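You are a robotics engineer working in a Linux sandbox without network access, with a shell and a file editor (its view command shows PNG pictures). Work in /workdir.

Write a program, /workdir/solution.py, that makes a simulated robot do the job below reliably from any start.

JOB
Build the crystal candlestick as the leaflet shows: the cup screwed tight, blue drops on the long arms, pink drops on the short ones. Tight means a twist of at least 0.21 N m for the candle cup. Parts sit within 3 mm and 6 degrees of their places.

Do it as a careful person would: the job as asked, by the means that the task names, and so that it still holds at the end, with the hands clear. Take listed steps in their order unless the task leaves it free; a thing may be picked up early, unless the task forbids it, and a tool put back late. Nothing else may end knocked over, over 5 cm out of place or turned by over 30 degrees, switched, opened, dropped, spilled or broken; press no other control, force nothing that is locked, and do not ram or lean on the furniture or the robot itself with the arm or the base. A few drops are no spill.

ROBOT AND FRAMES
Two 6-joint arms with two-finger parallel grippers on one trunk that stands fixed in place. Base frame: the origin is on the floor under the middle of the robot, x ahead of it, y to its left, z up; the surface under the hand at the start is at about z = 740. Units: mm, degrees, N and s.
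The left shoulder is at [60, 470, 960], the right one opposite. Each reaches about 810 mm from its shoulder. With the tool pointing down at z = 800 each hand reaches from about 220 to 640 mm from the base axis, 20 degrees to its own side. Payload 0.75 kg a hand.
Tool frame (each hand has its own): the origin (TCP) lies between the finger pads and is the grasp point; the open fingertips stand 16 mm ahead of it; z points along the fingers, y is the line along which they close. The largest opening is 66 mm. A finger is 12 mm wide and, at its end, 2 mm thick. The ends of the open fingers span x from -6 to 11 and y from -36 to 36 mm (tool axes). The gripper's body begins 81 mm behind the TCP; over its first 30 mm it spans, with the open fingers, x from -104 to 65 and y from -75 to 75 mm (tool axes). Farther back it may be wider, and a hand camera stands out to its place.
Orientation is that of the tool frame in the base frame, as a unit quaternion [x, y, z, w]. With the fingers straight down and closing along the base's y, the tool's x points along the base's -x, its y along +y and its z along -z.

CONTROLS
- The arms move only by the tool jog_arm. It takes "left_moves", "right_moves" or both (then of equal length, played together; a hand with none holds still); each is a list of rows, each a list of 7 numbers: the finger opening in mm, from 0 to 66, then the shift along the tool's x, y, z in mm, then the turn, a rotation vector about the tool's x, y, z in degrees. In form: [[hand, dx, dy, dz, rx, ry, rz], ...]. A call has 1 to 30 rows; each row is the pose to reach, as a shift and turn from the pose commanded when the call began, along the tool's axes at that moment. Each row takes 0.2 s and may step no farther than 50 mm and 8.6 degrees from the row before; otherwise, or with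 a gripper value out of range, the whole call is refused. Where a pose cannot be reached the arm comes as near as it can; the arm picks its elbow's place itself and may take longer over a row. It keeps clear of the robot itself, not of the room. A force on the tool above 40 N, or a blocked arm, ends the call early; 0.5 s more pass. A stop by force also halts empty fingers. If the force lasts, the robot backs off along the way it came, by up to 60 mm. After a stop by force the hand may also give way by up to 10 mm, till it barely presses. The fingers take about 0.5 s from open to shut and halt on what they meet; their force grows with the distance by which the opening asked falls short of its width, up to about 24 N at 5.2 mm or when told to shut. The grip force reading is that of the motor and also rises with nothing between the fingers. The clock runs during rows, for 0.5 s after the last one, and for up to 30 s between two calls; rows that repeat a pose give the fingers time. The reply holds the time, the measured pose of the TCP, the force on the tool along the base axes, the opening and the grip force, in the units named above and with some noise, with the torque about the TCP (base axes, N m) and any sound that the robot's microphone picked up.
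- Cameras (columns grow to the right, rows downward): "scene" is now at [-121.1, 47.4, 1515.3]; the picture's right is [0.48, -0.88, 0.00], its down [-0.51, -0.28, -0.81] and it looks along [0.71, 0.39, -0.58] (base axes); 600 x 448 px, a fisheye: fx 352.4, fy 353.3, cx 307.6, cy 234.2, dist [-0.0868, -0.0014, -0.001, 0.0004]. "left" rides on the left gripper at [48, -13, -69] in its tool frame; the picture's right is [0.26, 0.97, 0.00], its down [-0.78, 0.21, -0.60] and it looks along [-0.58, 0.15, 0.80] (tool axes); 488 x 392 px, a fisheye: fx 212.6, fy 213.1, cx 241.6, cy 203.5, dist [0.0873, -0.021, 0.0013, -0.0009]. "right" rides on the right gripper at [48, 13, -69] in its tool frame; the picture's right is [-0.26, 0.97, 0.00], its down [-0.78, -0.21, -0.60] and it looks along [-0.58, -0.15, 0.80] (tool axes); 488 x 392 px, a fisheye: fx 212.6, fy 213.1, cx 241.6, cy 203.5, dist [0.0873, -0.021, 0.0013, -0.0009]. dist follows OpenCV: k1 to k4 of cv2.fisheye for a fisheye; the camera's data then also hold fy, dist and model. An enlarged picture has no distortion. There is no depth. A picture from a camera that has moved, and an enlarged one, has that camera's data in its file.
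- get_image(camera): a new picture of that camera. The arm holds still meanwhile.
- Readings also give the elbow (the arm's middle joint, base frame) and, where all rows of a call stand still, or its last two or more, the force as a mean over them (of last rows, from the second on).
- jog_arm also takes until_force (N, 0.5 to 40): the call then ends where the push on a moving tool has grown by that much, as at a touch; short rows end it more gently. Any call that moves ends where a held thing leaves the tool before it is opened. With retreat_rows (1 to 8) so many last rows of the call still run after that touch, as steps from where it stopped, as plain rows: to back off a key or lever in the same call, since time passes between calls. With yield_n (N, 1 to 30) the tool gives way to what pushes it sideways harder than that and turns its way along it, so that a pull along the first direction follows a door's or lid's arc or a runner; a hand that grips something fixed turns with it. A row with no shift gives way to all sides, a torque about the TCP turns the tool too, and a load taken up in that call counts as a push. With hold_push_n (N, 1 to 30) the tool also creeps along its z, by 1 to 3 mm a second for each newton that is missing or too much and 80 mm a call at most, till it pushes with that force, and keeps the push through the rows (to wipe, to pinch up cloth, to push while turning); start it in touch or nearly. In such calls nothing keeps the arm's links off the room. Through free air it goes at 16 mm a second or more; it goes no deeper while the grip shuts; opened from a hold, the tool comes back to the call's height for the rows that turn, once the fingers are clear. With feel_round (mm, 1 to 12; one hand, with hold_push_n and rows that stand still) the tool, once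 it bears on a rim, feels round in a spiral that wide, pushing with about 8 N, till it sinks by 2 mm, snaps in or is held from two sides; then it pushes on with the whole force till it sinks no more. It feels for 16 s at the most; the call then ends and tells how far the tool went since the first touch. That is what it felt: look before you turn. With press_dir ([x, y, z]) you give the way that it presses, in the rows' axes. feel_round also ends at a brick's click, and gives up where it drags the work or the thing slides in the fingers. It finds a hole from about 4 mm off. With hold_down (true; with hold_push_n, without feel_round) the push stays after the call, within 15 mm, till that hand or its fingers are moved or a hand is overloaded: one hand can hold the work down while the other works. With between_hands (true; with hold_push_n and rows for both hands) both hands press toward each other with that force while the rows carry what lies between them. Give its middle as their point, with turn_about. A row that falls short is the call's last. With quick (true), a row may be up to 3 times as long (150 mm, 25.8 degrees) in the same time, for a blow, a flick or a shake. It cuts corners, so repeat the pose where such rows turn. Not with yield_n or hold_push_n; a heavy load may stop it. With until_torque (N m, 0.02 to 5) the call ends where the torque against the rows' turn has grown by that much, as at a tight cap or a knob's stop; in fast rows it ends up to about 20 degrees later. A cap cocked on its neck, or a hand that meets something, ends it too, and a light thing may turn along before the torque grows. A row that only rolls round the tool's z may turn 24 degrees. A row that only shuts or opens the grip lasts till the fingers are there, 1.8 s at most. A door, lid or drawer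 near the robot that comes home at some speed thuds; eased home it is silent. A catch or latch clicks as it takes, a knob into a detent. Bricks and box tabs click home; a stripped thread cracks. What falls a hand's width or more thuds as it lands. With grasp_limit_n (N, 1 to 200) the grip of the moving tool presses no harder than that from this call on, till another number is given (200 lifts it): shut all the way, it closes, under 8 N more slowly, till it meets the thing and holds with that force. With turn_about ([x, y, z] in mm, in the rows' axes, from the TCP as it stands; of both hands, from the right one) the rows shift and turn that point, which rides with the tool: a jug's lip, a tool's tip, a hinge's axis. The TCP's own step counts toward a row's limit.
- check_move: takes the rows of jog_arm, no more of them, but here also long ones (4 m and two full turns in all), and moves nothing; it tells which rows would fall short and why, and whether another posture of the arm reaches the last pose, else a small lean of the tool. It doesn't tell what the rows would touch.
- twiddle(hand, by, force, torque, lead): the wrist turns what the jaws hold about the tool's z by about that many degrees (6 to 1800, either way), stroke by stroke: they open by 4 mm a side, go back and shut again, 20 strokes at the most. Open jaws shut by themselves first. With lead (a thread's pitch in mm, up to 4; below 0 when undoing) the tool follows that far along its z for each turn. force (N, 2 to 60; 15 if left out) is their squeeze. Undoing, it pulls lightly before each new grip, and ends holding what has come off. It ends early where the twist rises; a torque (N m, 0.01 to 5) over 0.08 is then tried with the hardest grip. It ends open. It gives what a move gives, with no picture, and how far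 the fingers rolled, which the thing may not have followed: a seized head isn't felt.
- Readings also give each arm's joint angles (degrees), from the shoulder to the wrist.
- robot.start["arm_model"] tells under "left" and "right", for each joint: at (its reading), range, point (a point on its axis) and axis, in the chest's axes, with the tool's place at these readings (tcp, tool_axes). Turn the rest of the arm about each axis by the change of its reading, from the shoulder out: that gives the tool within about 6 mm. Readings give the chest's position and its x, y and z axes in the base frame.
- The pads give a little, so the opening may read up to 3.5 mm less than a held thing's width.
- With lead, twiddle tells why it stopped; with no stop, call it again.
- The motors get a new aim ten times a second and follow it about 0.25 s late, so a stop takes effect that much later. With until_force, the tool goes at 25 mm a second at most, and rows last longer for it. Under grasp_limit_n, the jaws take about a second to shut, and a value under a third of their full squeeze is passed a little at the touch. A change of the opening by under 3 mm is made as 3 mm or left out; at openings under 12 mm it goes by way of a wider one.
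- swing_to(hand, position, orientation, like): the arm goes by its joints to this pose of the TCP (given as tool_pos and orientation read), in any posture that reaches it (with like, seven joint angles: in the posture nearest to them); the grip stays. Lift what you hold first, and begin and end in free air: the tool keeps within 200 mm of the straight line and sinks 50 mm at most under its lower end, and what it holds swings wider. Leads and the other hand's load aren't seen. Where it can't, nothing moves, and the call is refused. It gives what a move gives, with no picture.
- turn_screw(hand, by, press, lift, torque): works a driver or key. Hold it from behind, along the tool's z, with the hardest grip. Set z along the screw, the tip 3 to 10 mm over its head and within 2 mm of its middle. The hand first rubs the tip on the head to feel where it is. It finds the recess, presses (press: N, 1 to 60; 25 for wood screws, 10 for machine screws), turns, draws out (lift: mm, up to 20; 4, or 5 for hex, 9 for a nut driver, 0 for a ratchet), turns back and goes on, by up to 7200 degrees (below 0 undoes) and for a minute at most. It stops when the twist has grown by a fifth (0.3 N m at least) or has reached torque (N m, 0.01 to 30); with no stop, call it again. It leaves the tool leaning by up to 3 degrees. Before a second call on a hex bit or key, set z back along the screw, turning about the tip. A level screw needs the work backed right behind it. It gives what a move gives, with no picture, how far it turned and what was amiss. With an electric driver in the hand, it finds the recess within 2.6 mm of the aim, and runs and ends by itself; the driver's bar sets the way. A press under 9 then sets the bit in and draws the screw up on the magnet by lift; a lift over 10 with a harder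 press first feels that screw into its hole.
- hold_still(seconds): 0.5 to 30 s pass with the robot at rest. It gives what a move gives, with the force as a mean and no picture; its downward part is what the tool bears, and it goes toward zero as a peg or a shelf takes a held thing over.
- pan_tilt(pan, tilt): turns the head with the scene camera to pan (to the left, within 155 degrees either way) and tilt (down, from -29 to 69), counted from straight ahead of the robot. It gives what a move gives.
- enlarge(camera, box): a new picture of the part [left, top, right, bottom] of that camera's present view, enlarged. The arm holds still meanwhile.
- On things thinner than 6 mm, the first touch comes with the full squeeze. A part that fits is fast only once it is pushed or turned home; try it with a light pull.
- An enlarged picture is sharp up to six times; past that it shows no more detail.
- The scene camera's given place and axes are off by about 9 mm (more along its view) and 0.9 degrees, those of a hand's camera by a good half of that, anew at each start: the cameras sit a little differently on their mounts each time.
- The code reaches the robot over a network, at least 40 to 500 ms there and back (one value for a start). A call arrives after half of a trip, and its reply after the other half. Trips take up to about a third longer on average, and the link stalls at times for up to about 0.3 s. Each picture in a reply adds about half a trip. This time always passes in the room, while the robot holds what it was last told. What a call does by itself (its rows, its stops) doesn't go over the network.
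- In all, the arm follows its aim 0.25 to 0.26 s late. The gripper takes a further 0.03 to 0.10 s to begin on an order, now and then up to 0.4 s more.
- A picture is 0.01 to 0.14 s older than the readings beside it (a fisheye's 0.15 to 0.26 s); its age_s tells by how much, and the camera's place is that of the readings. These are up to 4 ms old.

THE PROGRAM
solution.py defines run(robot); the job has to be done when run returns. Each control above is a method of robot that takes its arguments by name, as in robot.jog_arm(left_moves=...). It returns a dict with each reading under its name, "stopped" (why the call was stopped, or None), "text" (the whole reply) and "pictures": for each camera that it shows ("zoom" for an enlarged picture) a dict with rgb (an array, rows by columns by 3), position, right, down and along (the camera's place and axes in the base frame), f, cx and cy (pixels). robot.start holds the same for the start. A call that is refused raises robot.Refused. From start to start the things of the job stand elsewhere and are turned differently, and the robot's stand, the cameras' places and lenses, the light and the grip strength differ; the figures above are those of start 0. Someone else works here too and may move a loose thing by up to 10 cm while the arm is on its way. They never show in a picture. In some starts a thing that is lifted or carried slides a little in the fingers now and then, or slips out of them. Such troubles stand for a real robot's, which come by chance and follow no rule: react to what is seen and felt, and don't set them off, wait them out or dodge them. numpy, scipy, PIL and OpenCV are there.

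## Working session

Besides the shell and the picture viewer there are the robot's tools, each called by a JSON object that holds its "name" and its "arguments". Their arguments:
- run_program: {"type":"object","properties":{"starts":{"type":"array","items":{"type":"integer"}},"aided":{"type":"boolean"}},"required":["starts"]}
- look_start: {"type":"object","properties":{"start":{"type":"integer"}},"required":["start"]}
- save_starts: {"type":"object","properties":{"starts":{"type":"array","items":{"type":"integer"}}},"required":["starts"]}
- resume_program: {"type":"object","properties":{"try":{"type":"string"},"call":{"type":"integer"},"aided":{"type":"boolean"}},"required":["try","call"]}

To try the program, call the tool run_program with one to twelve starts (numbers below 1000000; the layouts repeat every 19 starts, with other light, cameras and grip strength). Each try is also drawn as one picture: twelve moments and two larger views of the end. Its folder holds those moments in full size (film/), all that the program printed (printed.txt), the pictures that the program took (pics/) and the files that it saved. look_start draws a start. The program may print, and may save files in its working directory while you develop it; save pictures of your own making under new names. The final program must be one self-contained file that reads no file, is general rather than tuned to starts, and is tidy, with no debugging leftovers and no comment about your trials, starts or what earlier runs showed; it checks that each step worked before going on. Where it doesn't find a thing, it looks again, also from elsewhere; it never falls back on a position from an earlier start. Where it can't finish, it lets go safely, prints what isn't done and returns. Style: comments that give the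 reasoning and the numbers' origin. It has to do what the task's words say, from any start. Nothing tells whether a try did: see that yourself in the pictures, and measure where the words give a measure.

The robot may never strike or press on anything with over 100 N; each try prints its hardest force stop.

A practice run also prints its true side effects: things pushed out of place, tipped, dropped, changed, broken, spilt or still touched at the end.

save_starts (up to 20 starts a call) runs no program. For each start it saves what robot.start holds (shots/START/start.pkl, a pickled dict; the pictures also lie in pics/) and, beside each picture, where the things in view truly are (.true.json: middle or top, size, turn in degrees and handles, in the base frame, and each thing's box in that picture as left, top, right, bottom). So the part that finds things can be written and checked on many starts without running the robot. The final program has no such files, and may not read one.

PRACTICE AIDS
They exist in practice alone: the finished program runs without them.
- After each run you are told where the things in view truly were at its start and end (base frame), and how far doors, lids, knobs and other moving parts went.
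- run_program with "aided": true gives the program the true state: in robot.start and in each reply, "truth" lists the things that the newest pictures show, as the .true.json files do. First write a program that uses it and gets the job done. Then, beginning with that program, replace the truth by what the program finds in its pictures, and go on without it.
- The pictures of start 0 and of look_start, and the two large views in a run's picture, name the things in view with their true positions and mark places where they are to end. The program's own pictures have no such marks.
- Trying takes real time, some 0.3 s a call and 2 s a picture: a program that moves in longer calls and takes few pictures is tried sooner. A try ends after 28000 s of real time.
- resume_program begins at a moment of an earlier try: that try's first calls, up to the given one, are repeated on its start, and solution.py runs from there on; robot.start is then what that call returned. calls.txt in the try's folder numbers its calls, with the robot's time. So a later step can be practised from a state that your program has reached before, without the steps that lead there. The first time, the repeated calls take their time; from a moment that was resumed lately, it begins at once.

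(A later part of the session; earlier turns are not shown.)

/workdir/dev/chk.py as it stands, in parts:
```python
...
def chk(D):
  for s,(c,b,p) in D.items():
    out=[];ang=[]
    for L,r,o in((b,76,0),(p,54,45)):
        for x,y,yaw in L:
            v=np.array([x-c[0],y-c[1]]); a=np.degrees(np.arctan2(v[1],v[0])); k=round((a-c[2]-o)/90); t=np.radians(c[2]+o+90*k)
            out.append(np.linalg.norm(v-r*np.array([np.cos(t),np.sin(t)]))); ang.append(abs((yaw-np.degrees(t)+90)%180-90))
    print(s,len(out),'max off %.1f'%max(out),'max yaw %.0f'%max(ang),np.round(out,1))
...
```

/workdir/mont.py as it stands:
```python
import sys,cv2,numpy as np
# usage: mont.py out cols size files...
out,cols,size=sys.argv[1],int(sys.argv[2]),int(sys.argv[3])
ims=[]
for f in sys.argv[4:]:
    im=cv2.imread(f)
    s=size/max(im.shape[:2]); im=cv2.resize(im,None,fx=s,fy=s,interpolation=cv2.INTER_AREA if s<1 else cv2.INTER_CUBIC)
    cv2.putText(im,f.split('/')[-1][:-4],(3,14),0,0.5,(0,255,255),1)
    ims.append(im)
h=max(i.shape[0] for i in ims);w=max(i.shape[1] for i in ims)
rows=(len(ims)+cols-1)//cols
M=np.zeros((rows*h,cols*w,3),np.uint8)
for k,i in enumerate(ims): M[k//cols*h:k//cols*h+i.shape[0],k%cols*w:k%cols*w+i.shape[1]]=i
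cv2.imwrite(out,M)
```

{"name": "run_program", "arguments": {"starts": [107,108,109,110,111,112,113,114,115,117,118,119]}}

```text
start 107: the program ran to its end; ended at 1565 s after 893 calls; force stops 0; side effects: none; picture: runs/056_start107/film.png
truly, at the start (base frame, mm): candlestick foot middle [568.0, 108.0, 817.0], turned 63.0 degrees; round stem bead middle [310.0, 168.0, 761.0], turned -154.0 degrees; long stem bead middle [564.0, -89.0, 768.0], turned -115.0 degrees; hook crown middle [505.0, 340.0, 748.0], turned -165.0 degrees; candle middle [447.0, -22.0, 775.0], turned -92.0 degrees; long prism drop middle [283.0, -86.0, 789.0], turned -6.0 degrees; long prism drop middle [329.0, -91.0, 789.0], turned -6.0 degrees; long prism drop middle [375.0, -95.0, 789.0], turned -6.0 degrees; long prism drop middle [420.0, -100.0, 789.0], turned -6.0 degrees; short prism drop middle [439.0, -169.0, 778.0], turned -2.0 degrees; short prism drop middle [485.0, -170.0, 778.0], turned -2.0 degrees; short prism drop middle [531.0, -171.0, 778.0], turned -2.0 degrees; short prism drop middle [577.0, -172.0, 778.0], turned -2.0 degrees; candle cup middle [418.0, 114.0, 755.0], turned 124.0 degrees; drop holder middle [352.0, -93.0, 753.0], turned -96.0 degrees; drop holder middle [508.0, -170.0, 753.0], turned -92.0 degrees
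truly, at the end (base frame, mm): candlestick foot middle [327.0, 114.0, 817.0], turned -51.0 degrees; round stem bead middle [327.0, 114.0, 793.0], turned 167.0 degrees; long stem bead middle [327.0, 114.0, 842.0], turned 169.0 degrees; hook crown middle [327.0, 114.0, 878.0], turned 39.0 degrees; candle middle [327.0, 115.0, 934.0], turned -104.0 degrees; long prism drop middle [278.0, 172.0, 834.0], turned -51.0 degrees; long prism drop middle [376.0, 55.0, 834.0], turned 129.0 degrees; long prism drop middle [269.0, 66.0, 834.0], turned 39.0 degrees; long prism drop middle [385.0, 161.0, 834.0], turned -141.0 degrees; short prism drop middle [332.0, 168.0, 845.0], turned -95.0 degrees; short prism drop middle [273.0, 118.0, 845.0], turned -7.0 degrees; short prism drop middle [322.0, 60.0, 845.0], turned 83.0 degrees; candle cup middle [327.0, 114.0, 901.0], turned -35.0 degrees
The candlestick is built; the cup took 0.32 N m.

start 108: the program ran to its end; ended at 1522 s after 949 calls; force stops 0; side effects: none; picture: runs/056_start108/film.png
truly, at the start (base frame, mm): candlestick foot middle [581.0, 199.0, 817.0], turned -84.0 degrees; round stem bead middle [334.0, 233.0, 761.0], turned 8.0 degrees; long stem bead middle [431.0, 124.0, 768.0], turned 53.0 degrees; hook crown middle [582.0, 385.0, 748.0], turned -90.0 degrees; candle middle [428.0, 258.0, 775.0], turned 46.0 degrees; long prism drop middle [361.0, -38.0, 789.0], turned 16.0 degrees; long prism drop middle [405.0, -26.0, 789.0], turned 16.0 degrees; long prism drop middle [450.0, -13.0, 789.0], turned 16.0 degrees; long prism drop middle [494.0, -1.0, 789.0], turned 16.0 degrees; short prism drop middle [349.0, -144.0, 778.0], turned -17.0 degrees; short prism drop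 middle [393.0, -157.0, 778.0], turned -17.0 degrees; short prism drop middle [437.0, -170.0, 778.0], turned -17.0 degrees; short prism drop middle [481.0, -184.0, 778.0], turned -17.0 degrees; candle cup middle [287.0, 38.0, 755.0], turned -36.0 degrees; drop holder middle [427.0, -19.0, 753.0], turned -74.0 degrees; drop holder middle [415.0, -164.0, 753.0], turned -107.0 degrees
truly, at the end (base frame, mm): candlestick foot middle [310.0, 112.0, 817.0], turned 116.0 degrees; round stem bead middle [311.0, 112.0, 793.0], turned 170.0 degrees; long stem bead middle [310.0, 112.0, 842.0], turned -119.0 degrees; hook crown middle [311.0, 112.0, 878.0], turned 25.0 degrees; candle middle [310.0, 112.0, 934.0], turned 26.0 degrees; long prism drop middle [278.0, 180.0, 834.0], turned -64.0 degrees; long prism drop middle [343.0, 43.0, 834.0], turned 115.0 degrees; long prism drop middle [242.0, 79.0, 834.0], turned 26.0 degrees; short prism drop middle [260.0, 130.0, 845.0], turned -19.0 degrees; short prism drop middle [292.0, 60.0, 845.0], turned 70.0 degrees; candle cup middle [310.0, 112.0, 901.0], turned 14.0 degrees
The candlestick is built; the cup took 0.28 N m.

start 109: the program ran to its end; ended at 1569 s after 894 calls; force stops 0; side effects: none; picture: runs/056_start109/film.png
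truly, at the start (base frame, mm): candlestick foot middle [521.0, 28.0, 817.0], turned 165.0 degrees; round stem bead middle [387.0, 62.0, 761.0], turned -169.0 degrees; long stem bead middle [333.0, -210.0, 768.0], turned 74.0 degrees; hook crown middle [477.0, 228.0, 748.0], turned 41.0 degrees; candle middle [479.0, -139.0, 775.0], turned 174.0 degrees; long prism drop middle [440.0, -235.0, 789.0], turned 1.0 degrees; long prism drop middle [486.0, -234.0, 789.0], turned 1.0 degrees; long prism drop middle [532.0, -233.0, 789.0], turned 1.0 degrees; long prism drop middle [578.0, -232.0, 789.0], turned 1.0 degrees; short prism drop middle [414.0, -320.0, 778.0], turned -12.0 degrees; short prism drop middle [459.0, -330.0, 778.0], turned -12.0 degrees; short prism drop middle [504.0, -339.0, 778.0], turned -12.0 degrees; short prism drop middle [548.0, -349.0, 778.0], turned -12.0 degrees; candle cup middle [554.0, -76.0, 755.0], turned -151.0 degrees; drop holder middle [481.0, -334.0, 753.0], turned -102.0 degrees; drop holder middle [509.0, -233.0, 753.0], turned -89.0 degrees
truly, at the end (base frame, mm): candlestick foot middle [330.0, 66.0, 817.0], turned 41.0 degrees; round stem bead middle [330.0, 66.0, 793.0], turned 131.0 degrees; long stem bead middle [331.0, 66.0, 842.0], turned 73.0 degrees; hook crown middle [330.0, 66.0, 878.0], turned -50.0 degrees; candle middle [330.0, 66.0, 934.0], turned 179.0 degrees; long prism drop middle [280.0, 124.0, 834.0], turned -50.0 degrees; long prism drop middle [273.0, 16.0, 834.0], turned 41.0 degrees; long prism drop middle [380.0, 8.0, 834.0], turned 131.0 degrees; long prism drop middle [388.0, 115.0, 834.0], turned -140.0 degrees; short prism drop middle [384.0, 62.0, 845.0], turned 175.0 degrees; short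 prism drop middle [334.0, 120.0, 845.0], turned -94.0 degrees; short prism drop middle [276.0, 70.0, 845.0], turned -5.0 degrees; short prism drop middle [326.0, 13.0, 845.0], turned 86.0 degrees; candle cup middle [330.0, 66.0, 901.0], turned 155.0 degrees; drop holder middle [477.0, -336.0, 753.0], turned -102.0 degrees; drop holder middle [506.0, -235.0, 753.0], turned -88.0 degrees
Could not put on the crown: the crown is not where it was.
The candlestick is built; the cup took 0.30 N m.

start 110: the program ran to its end; ended at 1600 s after 957 calls; force stops 0; side effects: none; picture: runs/056_start110/film.png
truly, at the start (base frame, mm): candlestick foot middle [531.0, -1.0, 817.0], turned -164.0 degrees; round stem bead middle [303.0, 160.0, 761.0], turned -24.0 degrees; long stem bead middle [497.0, 127.0, 768.0], turned 73.0 degrees; hook crown middle [497.0, 292.0, 748.0], turned -163.0 degrees; candle middle [307.0, 37.0, 775.0], turned -40.0 degrees; long prism drop middle [357.0, -131.0, 789.0], turned 3.0 degrees; long prism drop middle [403.0, -128.0, 789.0], turned 3.0 degrees; long prism drop middle [449.0, -126.0, 789.0], turned 3.0 degrees; long prism drop middle [495.0, -123.0, 789.0], turned 3.0 degrees; short prism drop middle [452.0, -230.0, 778.0], turned -12.0 degrees; short prism drop middle [497.0, -239.0, 778.0], turned -12.0 degrees; short prism drop middle [542.0, -249.0, 778.0], turned -12.0 degrees; short prism drop middle [587.0, -259.0, 778.0], turned -12.0 degrees; candle cup middle [414.0, 108.0, 755.0], turned -117.0 degrees; drop holder middle [426.0, -127.0, 753.0], turned -87.0 degrees; drop holder middle [520.0, -244.0, 753.0], turned -102.0 degrees
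truly, at the end (base frame, mm): candlestick foot middle [349.0, 56.0, 817.0], turned 109.0 degrees; round stem bead middle [349.0, 56.0, 793.0], turned -68.0 degrees; long stem bead middle [348.0, 55.0, 842.0], turned -82.0 degrees; hook crown middle [348.0, 55.0, 878.0], turned 18.0 degrees; candle middle [349.0, 56.0, 934.0], turned -119.0 degrees; long prism drop middle [324.0, 127.0, 834.0], turned -72.0 degrees; long prism drop middle [276.0, 30.0, 834.0], turned 18.0 degrees; long prism drop middle [373.0, -16.0, 834.0], turned 108.0 degrees; long prism drop middle [420.0, 79.0, 834.0], turned -162.0 degrees; short prism drop middle [396.0, 32.0, 845.0], turned 154.0 degrees; short prism drop middle [372.0, 104.0, 845.0], turned -116.0 degrees; short prism drop middle [300.0, 79.0, 845.0], turned -27.0 degrees; short prism drop middle [324.0, 7.0, 845.0], turned 64.0 degrees; candle cup middle [349.0, 56.0, 901.0], turned 86.0 degrees; drop holder middle [519.0, -245.0, 753.0], turned -102.0 degrees
The candlestick is built; the cup took 0.28 N m.

start 111: the program ran to its end; ended at 1625 s after 846 calls; force stops 0; side effects: none; picture: runs/056_start111/film.png
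truly, at the start (base frame, mm): candlestick foot middle [389.0, 34.0, 817.0], turned -40.0 degrees; round stem bead middle [542.0, 17.0, 761.0], turned -51.0 degrees; long stem bead middle [581.0, -375.0, 768.0], turned -148.0 degrees; hook crown middle [544.0, 281.0, 748.0], turned -172.0 degrees; candle middle [538.0, -93.0, 775.0], turned 3.0 degrees; long prism drop middle [317.0, -163.0, 789.0], turned -17.0 degrees; long prism drop middle [361.0, -177.0, 789.0], turned -17.0 degrees; long prism drop middle [404.0, -191.0, 789.0], turned -17.0 degrees; long prism drop middle [448.0, -204.0, 789.0], turned -17.0 degrees; short prism drop middle [414.0, -272.0, 778.0], turned -3.0 degrees; short prism drop middle [460.0, -274.0, 778.0], turned -3.0 degrees; short prism drop middle [506.0, -276.0, 778.0], turned -3.0 degrees; short prism drop middle [552.0, -278.0, 778.0], turned -3.0 degrees; candle cup middle [378.0, 205.0, 755.0], turned 148.0 degrees; drop holder middle [382.0, -184.0, 753.0], turned -107.0 degrees; drop holder middle [483.0, -275.0, 753.0], turned -93.0 degrees
truly, at the end (base frame, mm): candlestick foot middle [301.0, 44.0, 817.0], turned -11.0 degrees; round stem bead middle [301.0, 45.0, 793.0], turned 2.0 degrees; long stem bead middle [301.0, 44.0, 842.0], turned -64.0 degrees; hook crown middle [301.0, 44.0, 878.0], turned 169.0 degrees; candle middle [301.0, 44.0, 934.0], turned 26.0 degrees; long prism drop middle [287.0, -30.0, 834.0], turned 79.0 degrees; long prism drop middle [376.0, 30.0, 834.0], turned 169.0 degrees; long prism drop middle [315.0, 119.0, 834.0], turned -101.0 degrees; long prism drop middle [226.0, 59.0, 834.0], turned -11.0 degrees; short prism drop middle [271.0, 89.0, 845.0], turned -56.0 degrees; short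 prism drop middle [346.0, 75.0, 845.0], turned -146.0 degrees; short prism drop middle [256.0, 14.0, 845.0], turned 34.0 degrees; short prism drop middle [331.0, 0.0, 845.0], turned 124.0 degrees; candle cup middle [301.0, 44.0, 901.0], turned 112.0 degrees; drop holder middle [484.0, -275.0, 753.0], turned -92.0 degrees; drop holder middle [382.0, -185.0, 753.0], turned -107.0 degrees
The candlestick is built; the cup took 0.29 N m.

start 112: the program ran to its end; ended at 1288 s after 759 calls; force stops 0; side effects: none; picture: runs/056_start112/film.png
truly, at the start (base frame, mm): candlestick foot middle [456.0, 48.0, 817.0], turned 53.0 degrees; round stem bead middle [307.0, -124.0, 761.0], turned 91.0 degrees; long stem bead middle [530.0, -365.0, 768.0], turned 90.0 degrees; hook crown middle [443.0, 260.0, 748.0], turned -77.0 degrees; candle middle [286.0, -273.0, 775.0], turned 117.0 degrees; long prism drop middle [371.0, -205.0, 789.0], turned 7.0 degrees; long prism drop middle [417.0, -199.0, 789.0], turned 7.0 degrees; long prism drop middle [462.0, -194.0, 789.0], turned 7.0 degrees; long prism drop middle [508.0, -189.0, 789.0], turned 7.0 degrees; short prism drop middle [421.0, -270.0, 778.0], turned 0.0 degrees; short prism drop middle [467.0, -270.0, 778.0], turned 0.0 degrees; short prism drop middle [513.0, -270.0, 778.0], turned 0.0 degrees; short prism drop middle [559.0, -270.0, 778.0], turned 0.0 degrees; candle cup middle [611.0, -47.0, 755.0], turned 107.0 degrees; drop holder middle [440.0, -197.0, 753.0], turned -83.0 degrees; drop holder middle [490.0, -270.0, 753.0], turned -90.0 degrees
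truly, at the end (base frame, mm): candlestick foot middle [318.0, 64.0, 817.0], turned -38.0 degrees; round stem bead middle [319.0, 64.0, 793.0], turned 91.0 degrees; long stem bead middle [318.0, 64.0, 842.0], turned 10.0 degrees; hook crown middle [318.0, 64.0, 878.0], turned 142.0 degrees; candle middle [318.0, 64.0, 934.0], turned 36.0 degrees; long prism drop middle [257.0, 111.0, 834.0], turned -38.0 degrees; long prism drop middle [272.0, 4.0, 834.0], turned 52.0 degrees; long prism drop middle [378.0, 18.0, 834.0], turned 142.0 degrees; long prism drop middle [364.0, 124.0, 834.0], turned -128.0 degrees; short prism drop middle [371.0, 71.0, 845.0], turned -174.0 degrees; short prism drop middle [311.0, 118.0, 845.0], turned -83.0 degrees; short prism drop middle [264.0, 57.0, 845.0], turned 7.0 degrees; short prism drop middle [325.0, 11.0, 845.0], turned 97.0 degrees; candle cup middle [318.0, 64.0, 901.0], turned 1.0 degrees; drop holder middle [488.0, -271.0, 753.0], turned -90.0 degrees; drop holder middle [438.0, -197.0, 753.0], turned -83.0 degrees
The candlestick is built; the cup took 0.28 N m.

start 113: the program ran to its end; ended at 1244 s after 813 calls; force stops 0; side effects: none; picture: runs/056_start113/film.png
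truly, at the start (base frame, mm): candlestick foot middle [493.0, 2.0, 817.0], turned -87.0 degrees; round stem bead middle [605.0, -110.0, 761.0], turned 88.0 degrees; long stem bead middle [433.0, -105.0, 768.0], turned 133.0 degrees; hook crown middle [509.0, 197.0, 748.0], turned -81.0 degrees; candle middle [379.0, 164.0, 775.0], turned 98.0 degrees; long prism drop middle [464.0, -199.0, 789.0], turned 10.0 degrees; long prism drop middle [510.0, -191.0, 789.0], turned 10.0 degrees; long prism drop middle [555.0, -184.0, 789.0], turned 10.0 degrees; long prism drop middle [600.0, -176.0, 789.0], turned 10.0 degrees; short prism drop middle [340.0, -302.0, 778.0], turned 13.0 degrees; short prism drop middle [385.0, -292.0, 778.0], turned 13.0 degrees; short prism drop middle [430.0, -282.0, 778.0], turned 13.0 degrees; short prism drop middle [475.0, -271.0, 778.0], turned 13.0 degrees; candle cup middle [585.0, 62.0, 755.0], turned 152.0 degrees; drop holder middle [407.0, -287.0, 753.0], turned -77.0 degrees; drop holder middle [532.0, -187.0, 753.0], turned -80.0 degrees
truly, at the end (base frame, mm): candlestick foot middle [318.0, 10.0, 817.0], turned 151.0 degrees; round stem bead middle [319.0, 11.0, 793.0], turned 43.0 degrees; long stem bead middle [319.0, 11.0, 842.0], turned -17.0 degrees; hook crown middle [319.0, 10.0, 878.0], turned 61.0 degrees; candle middle [318.0, 10.0, 934.0], turned 123.0 degrees; long prism drop middle [356.0, 77.0, 834.0], turned -120.0 degrees; long prism drop middle [253.0, 47.0, 834.0], turned -29.0 degrees; long prism drop middle [282.0, -56.0, 834.0], turned 61.0 degrees; long prism drop middle [385.0, -27.0, 834.0], turned 151.0 degrees; short prism drop middle [333.0, -42.0, 845.0], turned 105.0 degrees; short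 prism drop middle [266.0, -5.0, 845.0], turned 15.0 degrees; short prism drop middle [371.0, 25.0, 845.0], turned -164.0 degrees; short prism drop middle [304.0, 62.0, 845.0], turned -74.0 degrees; candle cup middle [318.0, 10.0, 901.0], turned -42.0 degrees; drop holder middle [407.0, -286.0, 753.0], turned -77.0 degrees
The candlestick is built; the cup took 0.27 N m.

start 114: the program ran to its end; ended at 2068 s after 1164 calls; force stops 0; side effects: none; picture: runs/056_start114/film.png
truly, at the start (base frame, mm): candlestick foot middle [538.0, -27.0, 817.0], turned 3.0 degrees; round stem bead middle [622.0, 87.0, 761.0], turned 54.0 degrees; long stem bead middle [372.0, -216.0, 768.0], turned 149.0 degrees; hook crown middle [496.0, 295.0, 748.0], turned 131.0 degrees; candle middle [405.0, 39.0, 775.0], turned 180.0 degrees; long prism drop middle [497.0, -128.0, 789.0], turned -1.0 degrees; long prism drop middle [543.0, -128.0, 789.0], turned -1.0 degrees; long prism drop middle [589.0, -129.0, 789.0], turned -1.0 degrees; long prism drop middle [635.0, -130.0, 789.0], turned -1.0 degrees; short prism drop middle [458.0, -205.0, 778.0], turned -9.0 degrees; short prism drop middle [504.0, -212.0, 778.0], turned -9.0 degrees; short prism drop middle [549.0, -219.0, 778.0], turned -9.0 degrees; short prism drop middle [595.0, -226.0, 778.0], turned -9.0 degrees; candle cup middle [462.0, 65.0, 755.0], turned -160.0 degrees; drop holder middle [527.0, -215.0, 753.0], turned -99.0 degrees; drop holder middle [566.0, -129.0, 753.0], turned -91.0 degrees
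truly, at the end (base frame, mm): candlestick foot middle [366.0, 61.0, 817.0], turned -26.0 degrees; round stem bead middle [366.0, 61.0, 793.0], turned -20.0 degrees; long stem bead middle [366.0, 60.0, 842.0], turned 41.0 degrees; hook crown middle [366.0, 61.0, 878.0], turned -26.0 degrees; candle middle [365.0, 60.0, 934.0], turned 124.0 degrees; long prism drop middle [298.0, 93.0, 834.0], turned -26.0 degrees; long prism drop middle [333.0, -8.0, 834.0], turned 64.0 degrees; long prism drop middle [435.0, 27.0, 834.0], turned 154.0 degrees; long prism drop middle [400.0, 129.0, 834.0], turned -116.0 degrees; short prism drop middle [417.0, 78.0, 845.0], turned -161.0 degrees; short prism drop middle [348.0, 112.0, 845.0], turned -71.0 degrees; short prism drop middle [315.0, 43.0, 845.0], turned 19.0 degrees; short prism drop middle [384.0, 10.0, 845.0], turned 109.0 degrees; candle cup middle [366.0, 61.0, 901.0], turned -168.0 degrees
Could not put on the cup: the cup has slipped out.
The candlestick is built; the cup took 0.27 N m.

start 115: the program ran to its end; ended at 1416 s after 862 calls; force stops 0; side effects: none; picture: runs/056_start115/film.png
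truly, at the start (base frame, mm): candlestick foot middle [500.0, -65.0, 817.0], turned 158.0 degrees; round stem bead middle [296.0, 148.0, 761.0], turned -83.0 degrees; long stem bead middle [625.0, -138.0, 768.0], turned -105.0 degrees; hook crown middle [516.0, 168.0, 748.0], turned -60.0 degrees; candle middle [371.0, 23.0, 775.0], turned -159.0 degrees; long prism drop middle [378.0, -181.0, 789.0], turned -4.0 degrees; long prism drop middle [424.0, -184.0, 789.0], turned -4.0 degrees; long prism drop middle [470.0, -187.0, 789.0], turned -4.0 degrees; long prism drop middle [516.0, -189.0, 789.0], turned -4.0 degrees; short prism drop middle [432.0, -317.0, 778.0], turned 16.0 degrees; short prism drop middle [476.0, -304.0, 778.0], turned 16.0 degrees; short prism drop middle [520.0, -291.0, 778.0], turned 16.0 degrees; short prism drop middle [564.0, -278.0, 778.0], turned 16.0 degrees; candle cup middle [386.0, -52.0, 755.0], turned -15.0 degrees; drop holder middle [498.0, -298.0, 753.0], turned -74.0 degrees; drop holder middle [447.0, -185.0, 753.0], turned -94.0 degrees
truly, at the end (base frame, mm): candlestick foot middle [313.0, 27.0, 817.0], turned -81.0 degrees; round stem bead middle [313.0, 27.0, 793.0], turned 83.0 degrees; long stem bead middle [312.0, 27.0, 842.0], turned -42.0 degrees; hook crown middle [313.0, 27.0, 878.0], turned 9.0 degrees; candle middle [312.0, 27.0, 934.0], turned -171.0 degrees; long prism drop middle [387.0, 38.0, 834.0], turned -172.0 degrees; long prism drop middle [324.0, -49.0, 834.0], turned 98.0 degrees; long prism drop middle [301.0, 101.0, 834.0], turned -82.0 degrees; long prism drop middle [238.0, 14.0, 834.0], turned 9.0 degrees; short prism drop middle [269.0, 58.0, 845.0], turned -36.0 degrees; short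 prism drop middle [344.0, 71.0, 845.0], turned -127.0 degrees; short prism drop middle [281.0, -18.0, 845.0], turned 53.0 degrees; short prism drop middle [356.0, -5.0, 845.0], turned 144.0 degrees; candle cup middle [313.0, 27.0, 901.0], turned -175.0 degrees; drop holder middle [495.0, -299.0, 753.0], turned -74.0 degrees
The candlestick is built; the cup took 0.28 N m.

start 117: the program ran to its end; ended at 1445 s after 821 calls; force stops 0; side effects: none; picture: runs/056_start117/film.png
truly, at the start (base frame, mm): candlestick foot middle [469.0, 9.0, 817.0], turned -93.0 degrees; round stem bead middle [582.0, -11.0, 761.0], turned -121.0 degrees; long stem bead middle [499.0, -339.0, 768.0], turned 83.0 degrees; hook crown middle [464.0, 249.0, 748.0], turned 167.0 degrees; candle middle [346.0, -32.0, 775.0], turned 165.0 degrees; long prism drop middle [314.0, -106.0, 789.0], turned -10.0 degrees; long prism drop middle [359.0, -114.0, 789.0], turned -10.0 degrees; long prism drop middle [404.0, -123.0, 789.0], turned -10.0 degrees; long prism drop middle [450.0, -131.0, 789.0], turned -10.0 degrees; short prism drop middle [427.0, -209.0, 778.0], turned -8.0 degrees; short prism drop middle [473.0, -216.0, 778.0], turned -8.0 degrees; short prism drop middle [518.0, -222.0, 778.0], turned -8.0 degrees; short prism drop middle [564.0, -229.0, 778.0], turned -8.0 degrees; candle cup middle [599.0, -99.0, 755.0], turned -108.0 degrees; drop holder middle [382.0, -118.0, 753.0], turned -100.0 degrees; drop holder middle [496.0, -219.0, 753.0], turned -98.0 degrees
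truly, at the end (base frame, mm): candlestick foot middle [320.0, 118.0, 817.0], turned 120.0 degrees; round stem bead middle [320.0, 118.0, 793.0], turned 110.0 degrees; long stem bead middle [320.0, 118.0, 842.0], turned -77.0 degrees; hook crown middle [320.0, 118.0, 878.0], turned -60.0 degrees; candle middle [320.0, 118.0, 934.0], turned 90.0 degrees; long prism drop middle [282.0, 183.0, 834.0], turned -60.0 degrees; long prism drop middle [256.0, 80.0, 834.0], turned 30.0 degrees; long prism drop middle [359.0, 53.0, 834.0], turned 120.0 degrees; long prism drop middle [386.0, 156.0, 834.0], turned -150.0 degrees; short prism drop middle [372.0, 104.0, 845.0], turned 165.0 degrees; short prism drop middle [334.0, 170.0, 845.0], turned -105.0 degrees; short prism drop middle [268.0, 131.0, 845.0], turned -16.0 degrees; short prism drop middle [307.0, 65.0, 845.0], turned 75.0 degrees; candle cup middle [320.0, 118.0, 901.0], turned 109.0 degrees; drop holder middle [495.0, -219.0, 753.0], turned -98.0 degrees
Could not put on the round bead: the foot is not where it was.
The candlestick is built; the cup took 0.29 N m.

start 118: the program ran to its end; ended at 1452 s after 871 calls; force stops 0; side effects: none; picture: runs/056_start118/film.png
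truly, at the start (base frame, mm): candlestick foot middle [350.0, 0.0, 817.0], turned 79.0 degrees; round stem bead middle [298.0, 157.0, 761.0], turned -14.0 degrees; long stem bead middle [390.0, 118.0, 768.0], turned 117.0 degrees; hook crown middle [526.0, 115.0, 748.0], turned -96.0 degrees; candle middle [560.0, -15.0, 775.0], turned 91.0 degrees; long prism drop middle [460.0, -112.0, 789.0], turned 1.0 degrees; long prism drop middle [506.0, -111.0, 789.0], turned 1.0 degrees; long prism drop middle [552.0, -110.0, 789.0], turned 1.0 degrees; long prism drop middle [598.0, -110.0, 789.0], turned 1.0 degrees; short prism drop middle [427.0, -213.0, 778.0], turned -13.0 degrees; short prism drop middle [472.0, -223.0, 778.0], turned -13.0 degrees; short prism drop middle [516.0, -234.0, 778.0], turned -13.0 degrees; short prism drop middle [561.0, -245.0, 778.0], turned -13.0 degrees; candle cup middle [482.0, -14.0, 755.0], turned 64.0 degrees; drop holder middle [494.0, -229.0, 753.0], turned -103.0 degrees; drop holder middle [529.0, -111.0, 753.0], turned -89.0 degrees
truly, at the end (base frame, mm): candlestick foot middle [310.0, 25.0, 817.0], turned 102.0 degrees; round stem bead middle [310.0, 25.0, 793.0], turned 72.0 degrees; long stem bead middle [310.0, 25.0, 842.0], turned 125.0 degrees; hook crown middle [310.0, 25.0, 878.0], turned -78.0 degrees; candle middle [310.0, 24.0, 934.0], turned 108.0 degrees; long prism drop middle [327.0, -49.0, 834.0], turned 102.0 degrees; long prism drop middle [385.0, 41.0, 834.0], turned 12.0 degrees; long prism drop middle [294.0, 99.0, 834.0], turned -78.0 degrees; long prism drop middle [236.0, 9.0, 834.0], turned 12.0 degrees; short prism drop middle [264.0, 54.0, 845.0], turned -33.0 degrees; short prism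 drop middle [339.0, 70.0, 845.0], turned -124.0 degrees; short prism drop middle [282.0, -21.0, 845.0], turned 57.0 degrees; short prism drop middle [355.0, -4.0, 845.0], turned 146.0 degrees; candle cup middle [310.0, 25.0, 901.0], turned 79.0 degrees; drop holder middle [492.0, -230.0, 753.0], turned -104.0 degrees
Could not put on the cup: the cup has slipped out.
Could not hang pink drop 3: the pink drop does not go onto its hook.
The candlestick is built; the cup took 0.28 N m.

start 119: the program ran to its end; ended at 1526 s after 913 calls; force stops 0; side effects: none; picture: runs/056_start119/film.png
truly, at the start (base frame, mm): candlestick foot middle [550.0, 22.0, 817.0], turned 178.0 degrees; round stem bead middle [314.0, 106.0, 761.0], turned 152.0 degrees; long stem bead middle [572.0, -76.0, 768.0], turned -78.0 degrees; hook crown middle [465.0, 279.0, 748.0], turned 156.0 degrees; candle middle [355.0, -187.0, 775.0], turned 172.0 degrees; long prism drop middle [305.0, -111.0, 789.0], turned 28.0 degrees; long prism drop middle [346.0, -90.0, 789.0], turned 28.0 degrees; long prism drop middle [387.0, -68.0, 789.0], turned 28.0 degrees; long prism drop middle [427.0, -47.0, 789.0], turned 28.0 degrees; short prism drop middle [431.0, -284.0, 778.0], turned 22.0 degrees; short prism drop middle [473.0, -266.0, 778.0], turned 22.0 degrees; short prism drop middle [516.0, -249.0, 778.0], turned 22.0 degrees; short prism drop middle [558.0, -232.0, 778.0], turned 22.0 degrees; candle cup middle [428.0, 34.0, 755.0], turned 89.0 degrees; drop holder middle [366.0, -79.0, 753.0], turned -62.0 degrees; drop holder middle [494.0, -258.0, 753.0], turned -68.0 degrees
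truly, at the end (base frame, mm): candlestick foot middle [322.0, 99.0, 817.0], turned 46.0 degrees; round stem bead middle [322.0, 98.0, 793.0], turned 1.0 degrees; long stem bead middle [321.0, 99.0, 842.0], turned -130.0 degrees; hook crown middle [321.0, 99.0, 878.0], turned 46.0 degrees; candle middle [321.0, 98.0, 934.0], turned -116.0 degrees; long prism drop middle [269.0, 43.0, 834.0], turned 46.0 degrees; long prism drop middle [267.0, 150.0, 834.0], turned -44.0 degrees; long prism drop middle [376.0, 47.0, 834.0], turned 136.0 degrees; long prism drop middle [374.0, 154.0, 834.0], turned -134.0 degrees; short prism drop middle [375.0, 100.0, 845.0], turned -180.0 degrees; short prism drop middle [320.0, 153.0, 845.0], turned -89.0 degrees; short prism drop middle [268.0, 97.0, 845.0], turned 0.0 degrees; short prism drop middle [322.0, 44.0, 845.0], turned 91.0 degrees; candle cup middle [322.0, 99.0, 901.0], turned 93.0 degrees; drop holder middle [492.0, -259.0, 753.0], turned -68.0 degrees
Could not put on the round bead: the foot is not where it was.
The candlestick is built; the cup took 0.33 N m.
```

```bash
cd /workdir && python3 - <<'E'
import sys; sys.path.insert(0,'dev')
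from chk import chk
chk({
107:((327,114,39),[(278,172,-51),(376,55,129),(269,66,39),(385,161,-141)],[(332,168,-95),(273,118,-7),(322,60,83)]),
108:((311,112,25),[(278,180,-64),(343,43,115),(242,79,26)],[(260,130,-19),(292,60,70)]),
109:((330,66,-50),[(280,124,-50),(273,16,41),(380,8,131),(388,115,-140)],[(384,62,175),(334,120,-94),(276,70,-5),(326,13,86)]),
110:((348,55,18),[(324,127,-72),(276,30,18),(373,-16,108),(420,79,-162)],[(396,32,154),(372,104,-116),(300,79,-27),(324,7,64)]),
111:((301,44,169),[(287,-30,79),(376,30,169),(315,119,-101),(226,59,-11)],[(271,89,-56),(346,75,-146),(256,14,34),(331,0,124)]),
112:((318,64,142),[(257,111,-38),(272,4,52),(378,18,142),(364,124,-128)],[(371,71,-174),(311,118,-83),(264,57,7),(325,11,97)]),
113:((319,10,61),[(356,77,-120),(253,47,-29),(282,-56,61),(385,-27,151)],[(333,-42,105),(266,-5,15),(371,25,-164),(304,62,-74)]),
114:((366,61,-26),[(298,93,-26),(333,-8,64),(435,27,154),(400,129,-116)],[(417,78,-161),(348,112,-71),(315,43,19),(384,10,109)]),
115:((313,27,9),[(387,38,-172),(324,-49,98),(301,101,-82),(238,14,9)],[(269,58,-36),(344,71,-127),(281,-18,53),(356,-5,144)]),
117:((320,118,-60),[(282,183,-60),(256,80,30),(359,53,120),(386,156,-150)],[(372,104,165),(334,170,-105),(268,131,-16),(307,65,75)]),
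118:((310,25,-78),[(327,-49,102),(385,41,12),(294,99,-78),(236,9,12)],[(264,54,-33),(339,70,-124),(282,-21,57),(355,-4,146)]),
119:((321,99,46),[(269,43,46),(267,150,-44),(376,47,136),(374,154,-134)],[(375,100,-180),(320,153,-89),(268,97,0),(322,44,91)]),
})
E
ls runs/056_start108 runs/056_start108/film; ls runs/056_start108/pics | tail -12; cat runs/056_start108/printed.txt
```

```text
107 7 max off 1.7 max yaw 1 [1.6 1.2 1.1 1.3 0.7 1.7 0.7]
108 5 max off 1.4 max yaw 1 [1.2 0.2 0.9 0.5 1.4]
109 8 max off 1.7 max yaw 1 [1.2 1.7 1.2 0.3 0.7 0.7 0.7 1.1]
110 8 max off 2.0 max yaw 1 [0.6 1.5 2.  0.6 1.5 1.  0.5 0.5]
111 8 max off 0.8 max yaw 0 [0.8 0.6 0.6 0.6 0.3 0.8 0.3 0.8]
112 8 max off 1.1 max yaw 1 [1.1 0.8 0.8 0.8 0.7 0.6 0.6 0.7]
113 8 max off 1.1 max yaw 1 [0.6 0.5 0.5 0.5 0.9 1.1 0.1 0.1]
114 8 max off 1.4 max yaw 0 [1.4 0.8 1.  0.8 0.6 0.4 0.4 0.4]
115 8 max off 1.4 max yaw 1 [1.4 1.3 1.1 1.1 0.8 0.8 1.3 0.7]
117 8 max off 1.8 max yaw 1 [0.8 1.8 1.3 0.2 0.2 0.2 1.  1.3]
118 8 max off 1.6 max yaw 1 [1.2 0.7 0.4 0.4 0.8 0.5 1.6 0.5]
119 8 max off 1.9 max yaw 1 [1.5 1.9 0.9 0.4 0.1 0.1 1.4 1. ]
runs/056_start108:
calls.txt
film
film.png
pics
printed.txt
solution.py

runs/056_start108/film:
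00_0s.png
01_46s.png
02_103s.png
03_147s.png
04_252s.png
05_351s.png
06_537s.png
07_752s.png
08_932s.png
09_1093s.png
10_1351s.png
11_1522s.png
987_zoom.json
987_zoom.png
993_zoom.json
993_zoom.png
994_zoom.json
994_zoom.png
996_zoom.json
996_zoom.png
997_zoom.json
997_zoom.png
999_zoom.json
999_zoom.png
The candlestick is built; the cup took 0.28 N m.
```

View /workdir/runs/056_start108/film.png

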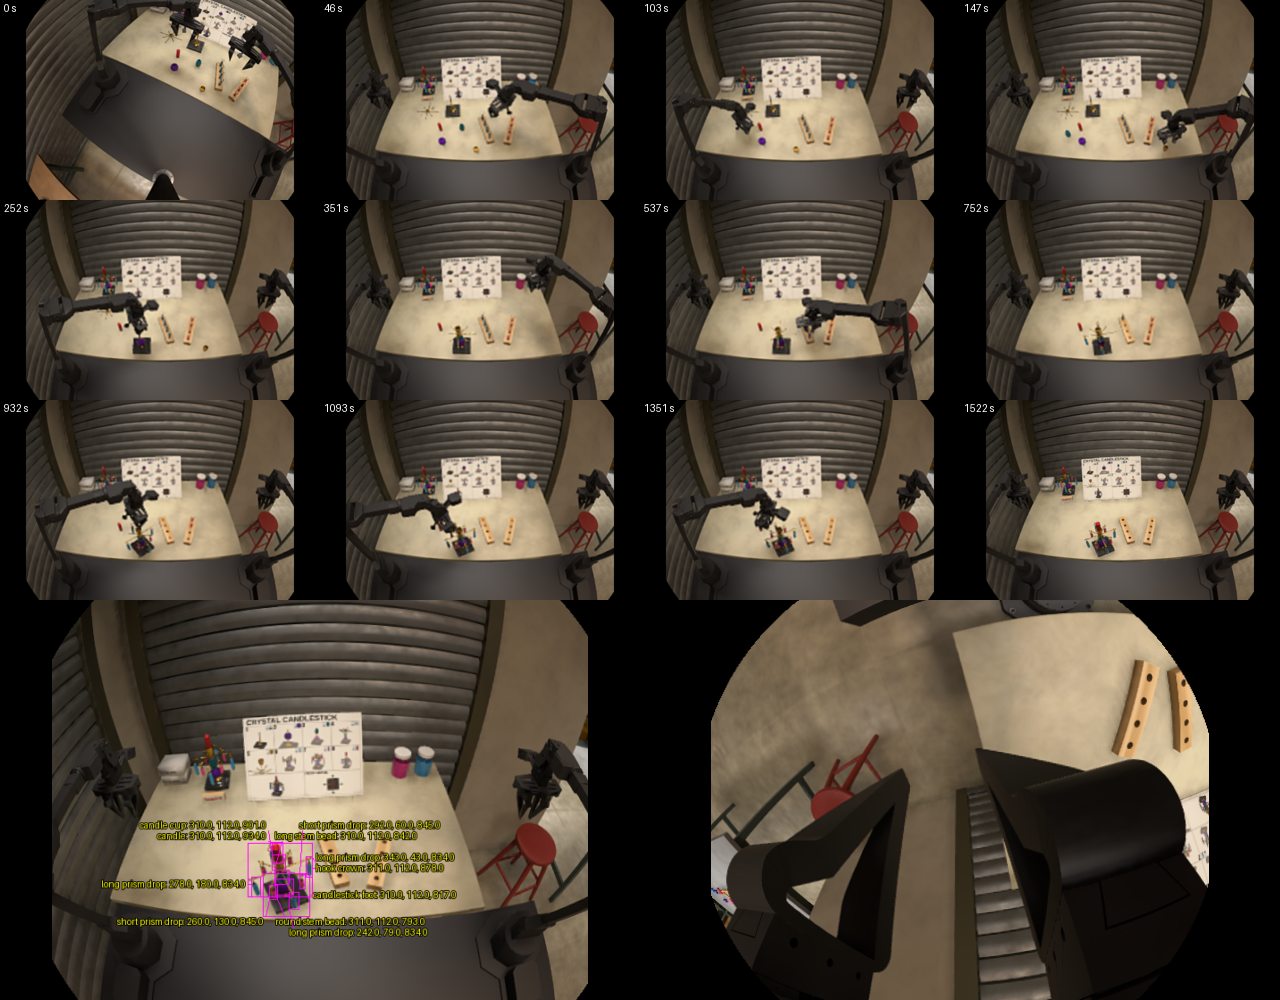

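```bash
cd /workdir && for s in 107 108; do ls runs/056_start$s/pics/*.png | sed 's/.*\///' | sort -n | tail -30 | tr '\n' ' '; echo; done; python3 mont.py /tmp/m.png 4 400 $(for s in 107 108; do ls runs/056_start$s/pics/*.png | sed 's/.*\///' | sort -n | tail -8 | sed "s|^|runs/056_start$s/pics/|"; done)
```

```text
899_zoom.png 900_zoom.png 901_zoom.png 902_zoom.png 903_zoom.png 904_zoom.png 905_zoom.png 906_zoom.png 907_zoom.png 910_zoom.png 911_zoom.png 912_zoom.png 913_zoom.png 914_zoom.png 915_zoom.png 916_zoom.png 917_zoom.png 918_zoom.png 921_zoom.png 923_zoom.png 925_zoom.png 931_zoom.png 932_zoom.png 934_zoom.png 935_zoom.png 937_zoom.png 948_zoom.png 949_zoom.png 952_zoom.png 953_zoom.png 
962_zoom.png 963_zoom.png 964_zoom.png 965_zoom.png 966_zoom.png 967_zoom.png 968_zoom.png 969_zoom.png 970_zoom.png 973_zoom.png 974_zoom.png 975_zoom.png 976_zoom.png 977_zoom.png 978_zoom.png 979_zoom.png 980_zoom.png 981_zoom.png 983_zoom.png 985_zoom.png 987_zoom.png 993_zoom.png 994_zoom.png 996_zoom.png 997_zoom.png 999_zoom.png 1005_zoom.png 1006_zoom.png 1008_zoom.png 1009_zoom.png 
```

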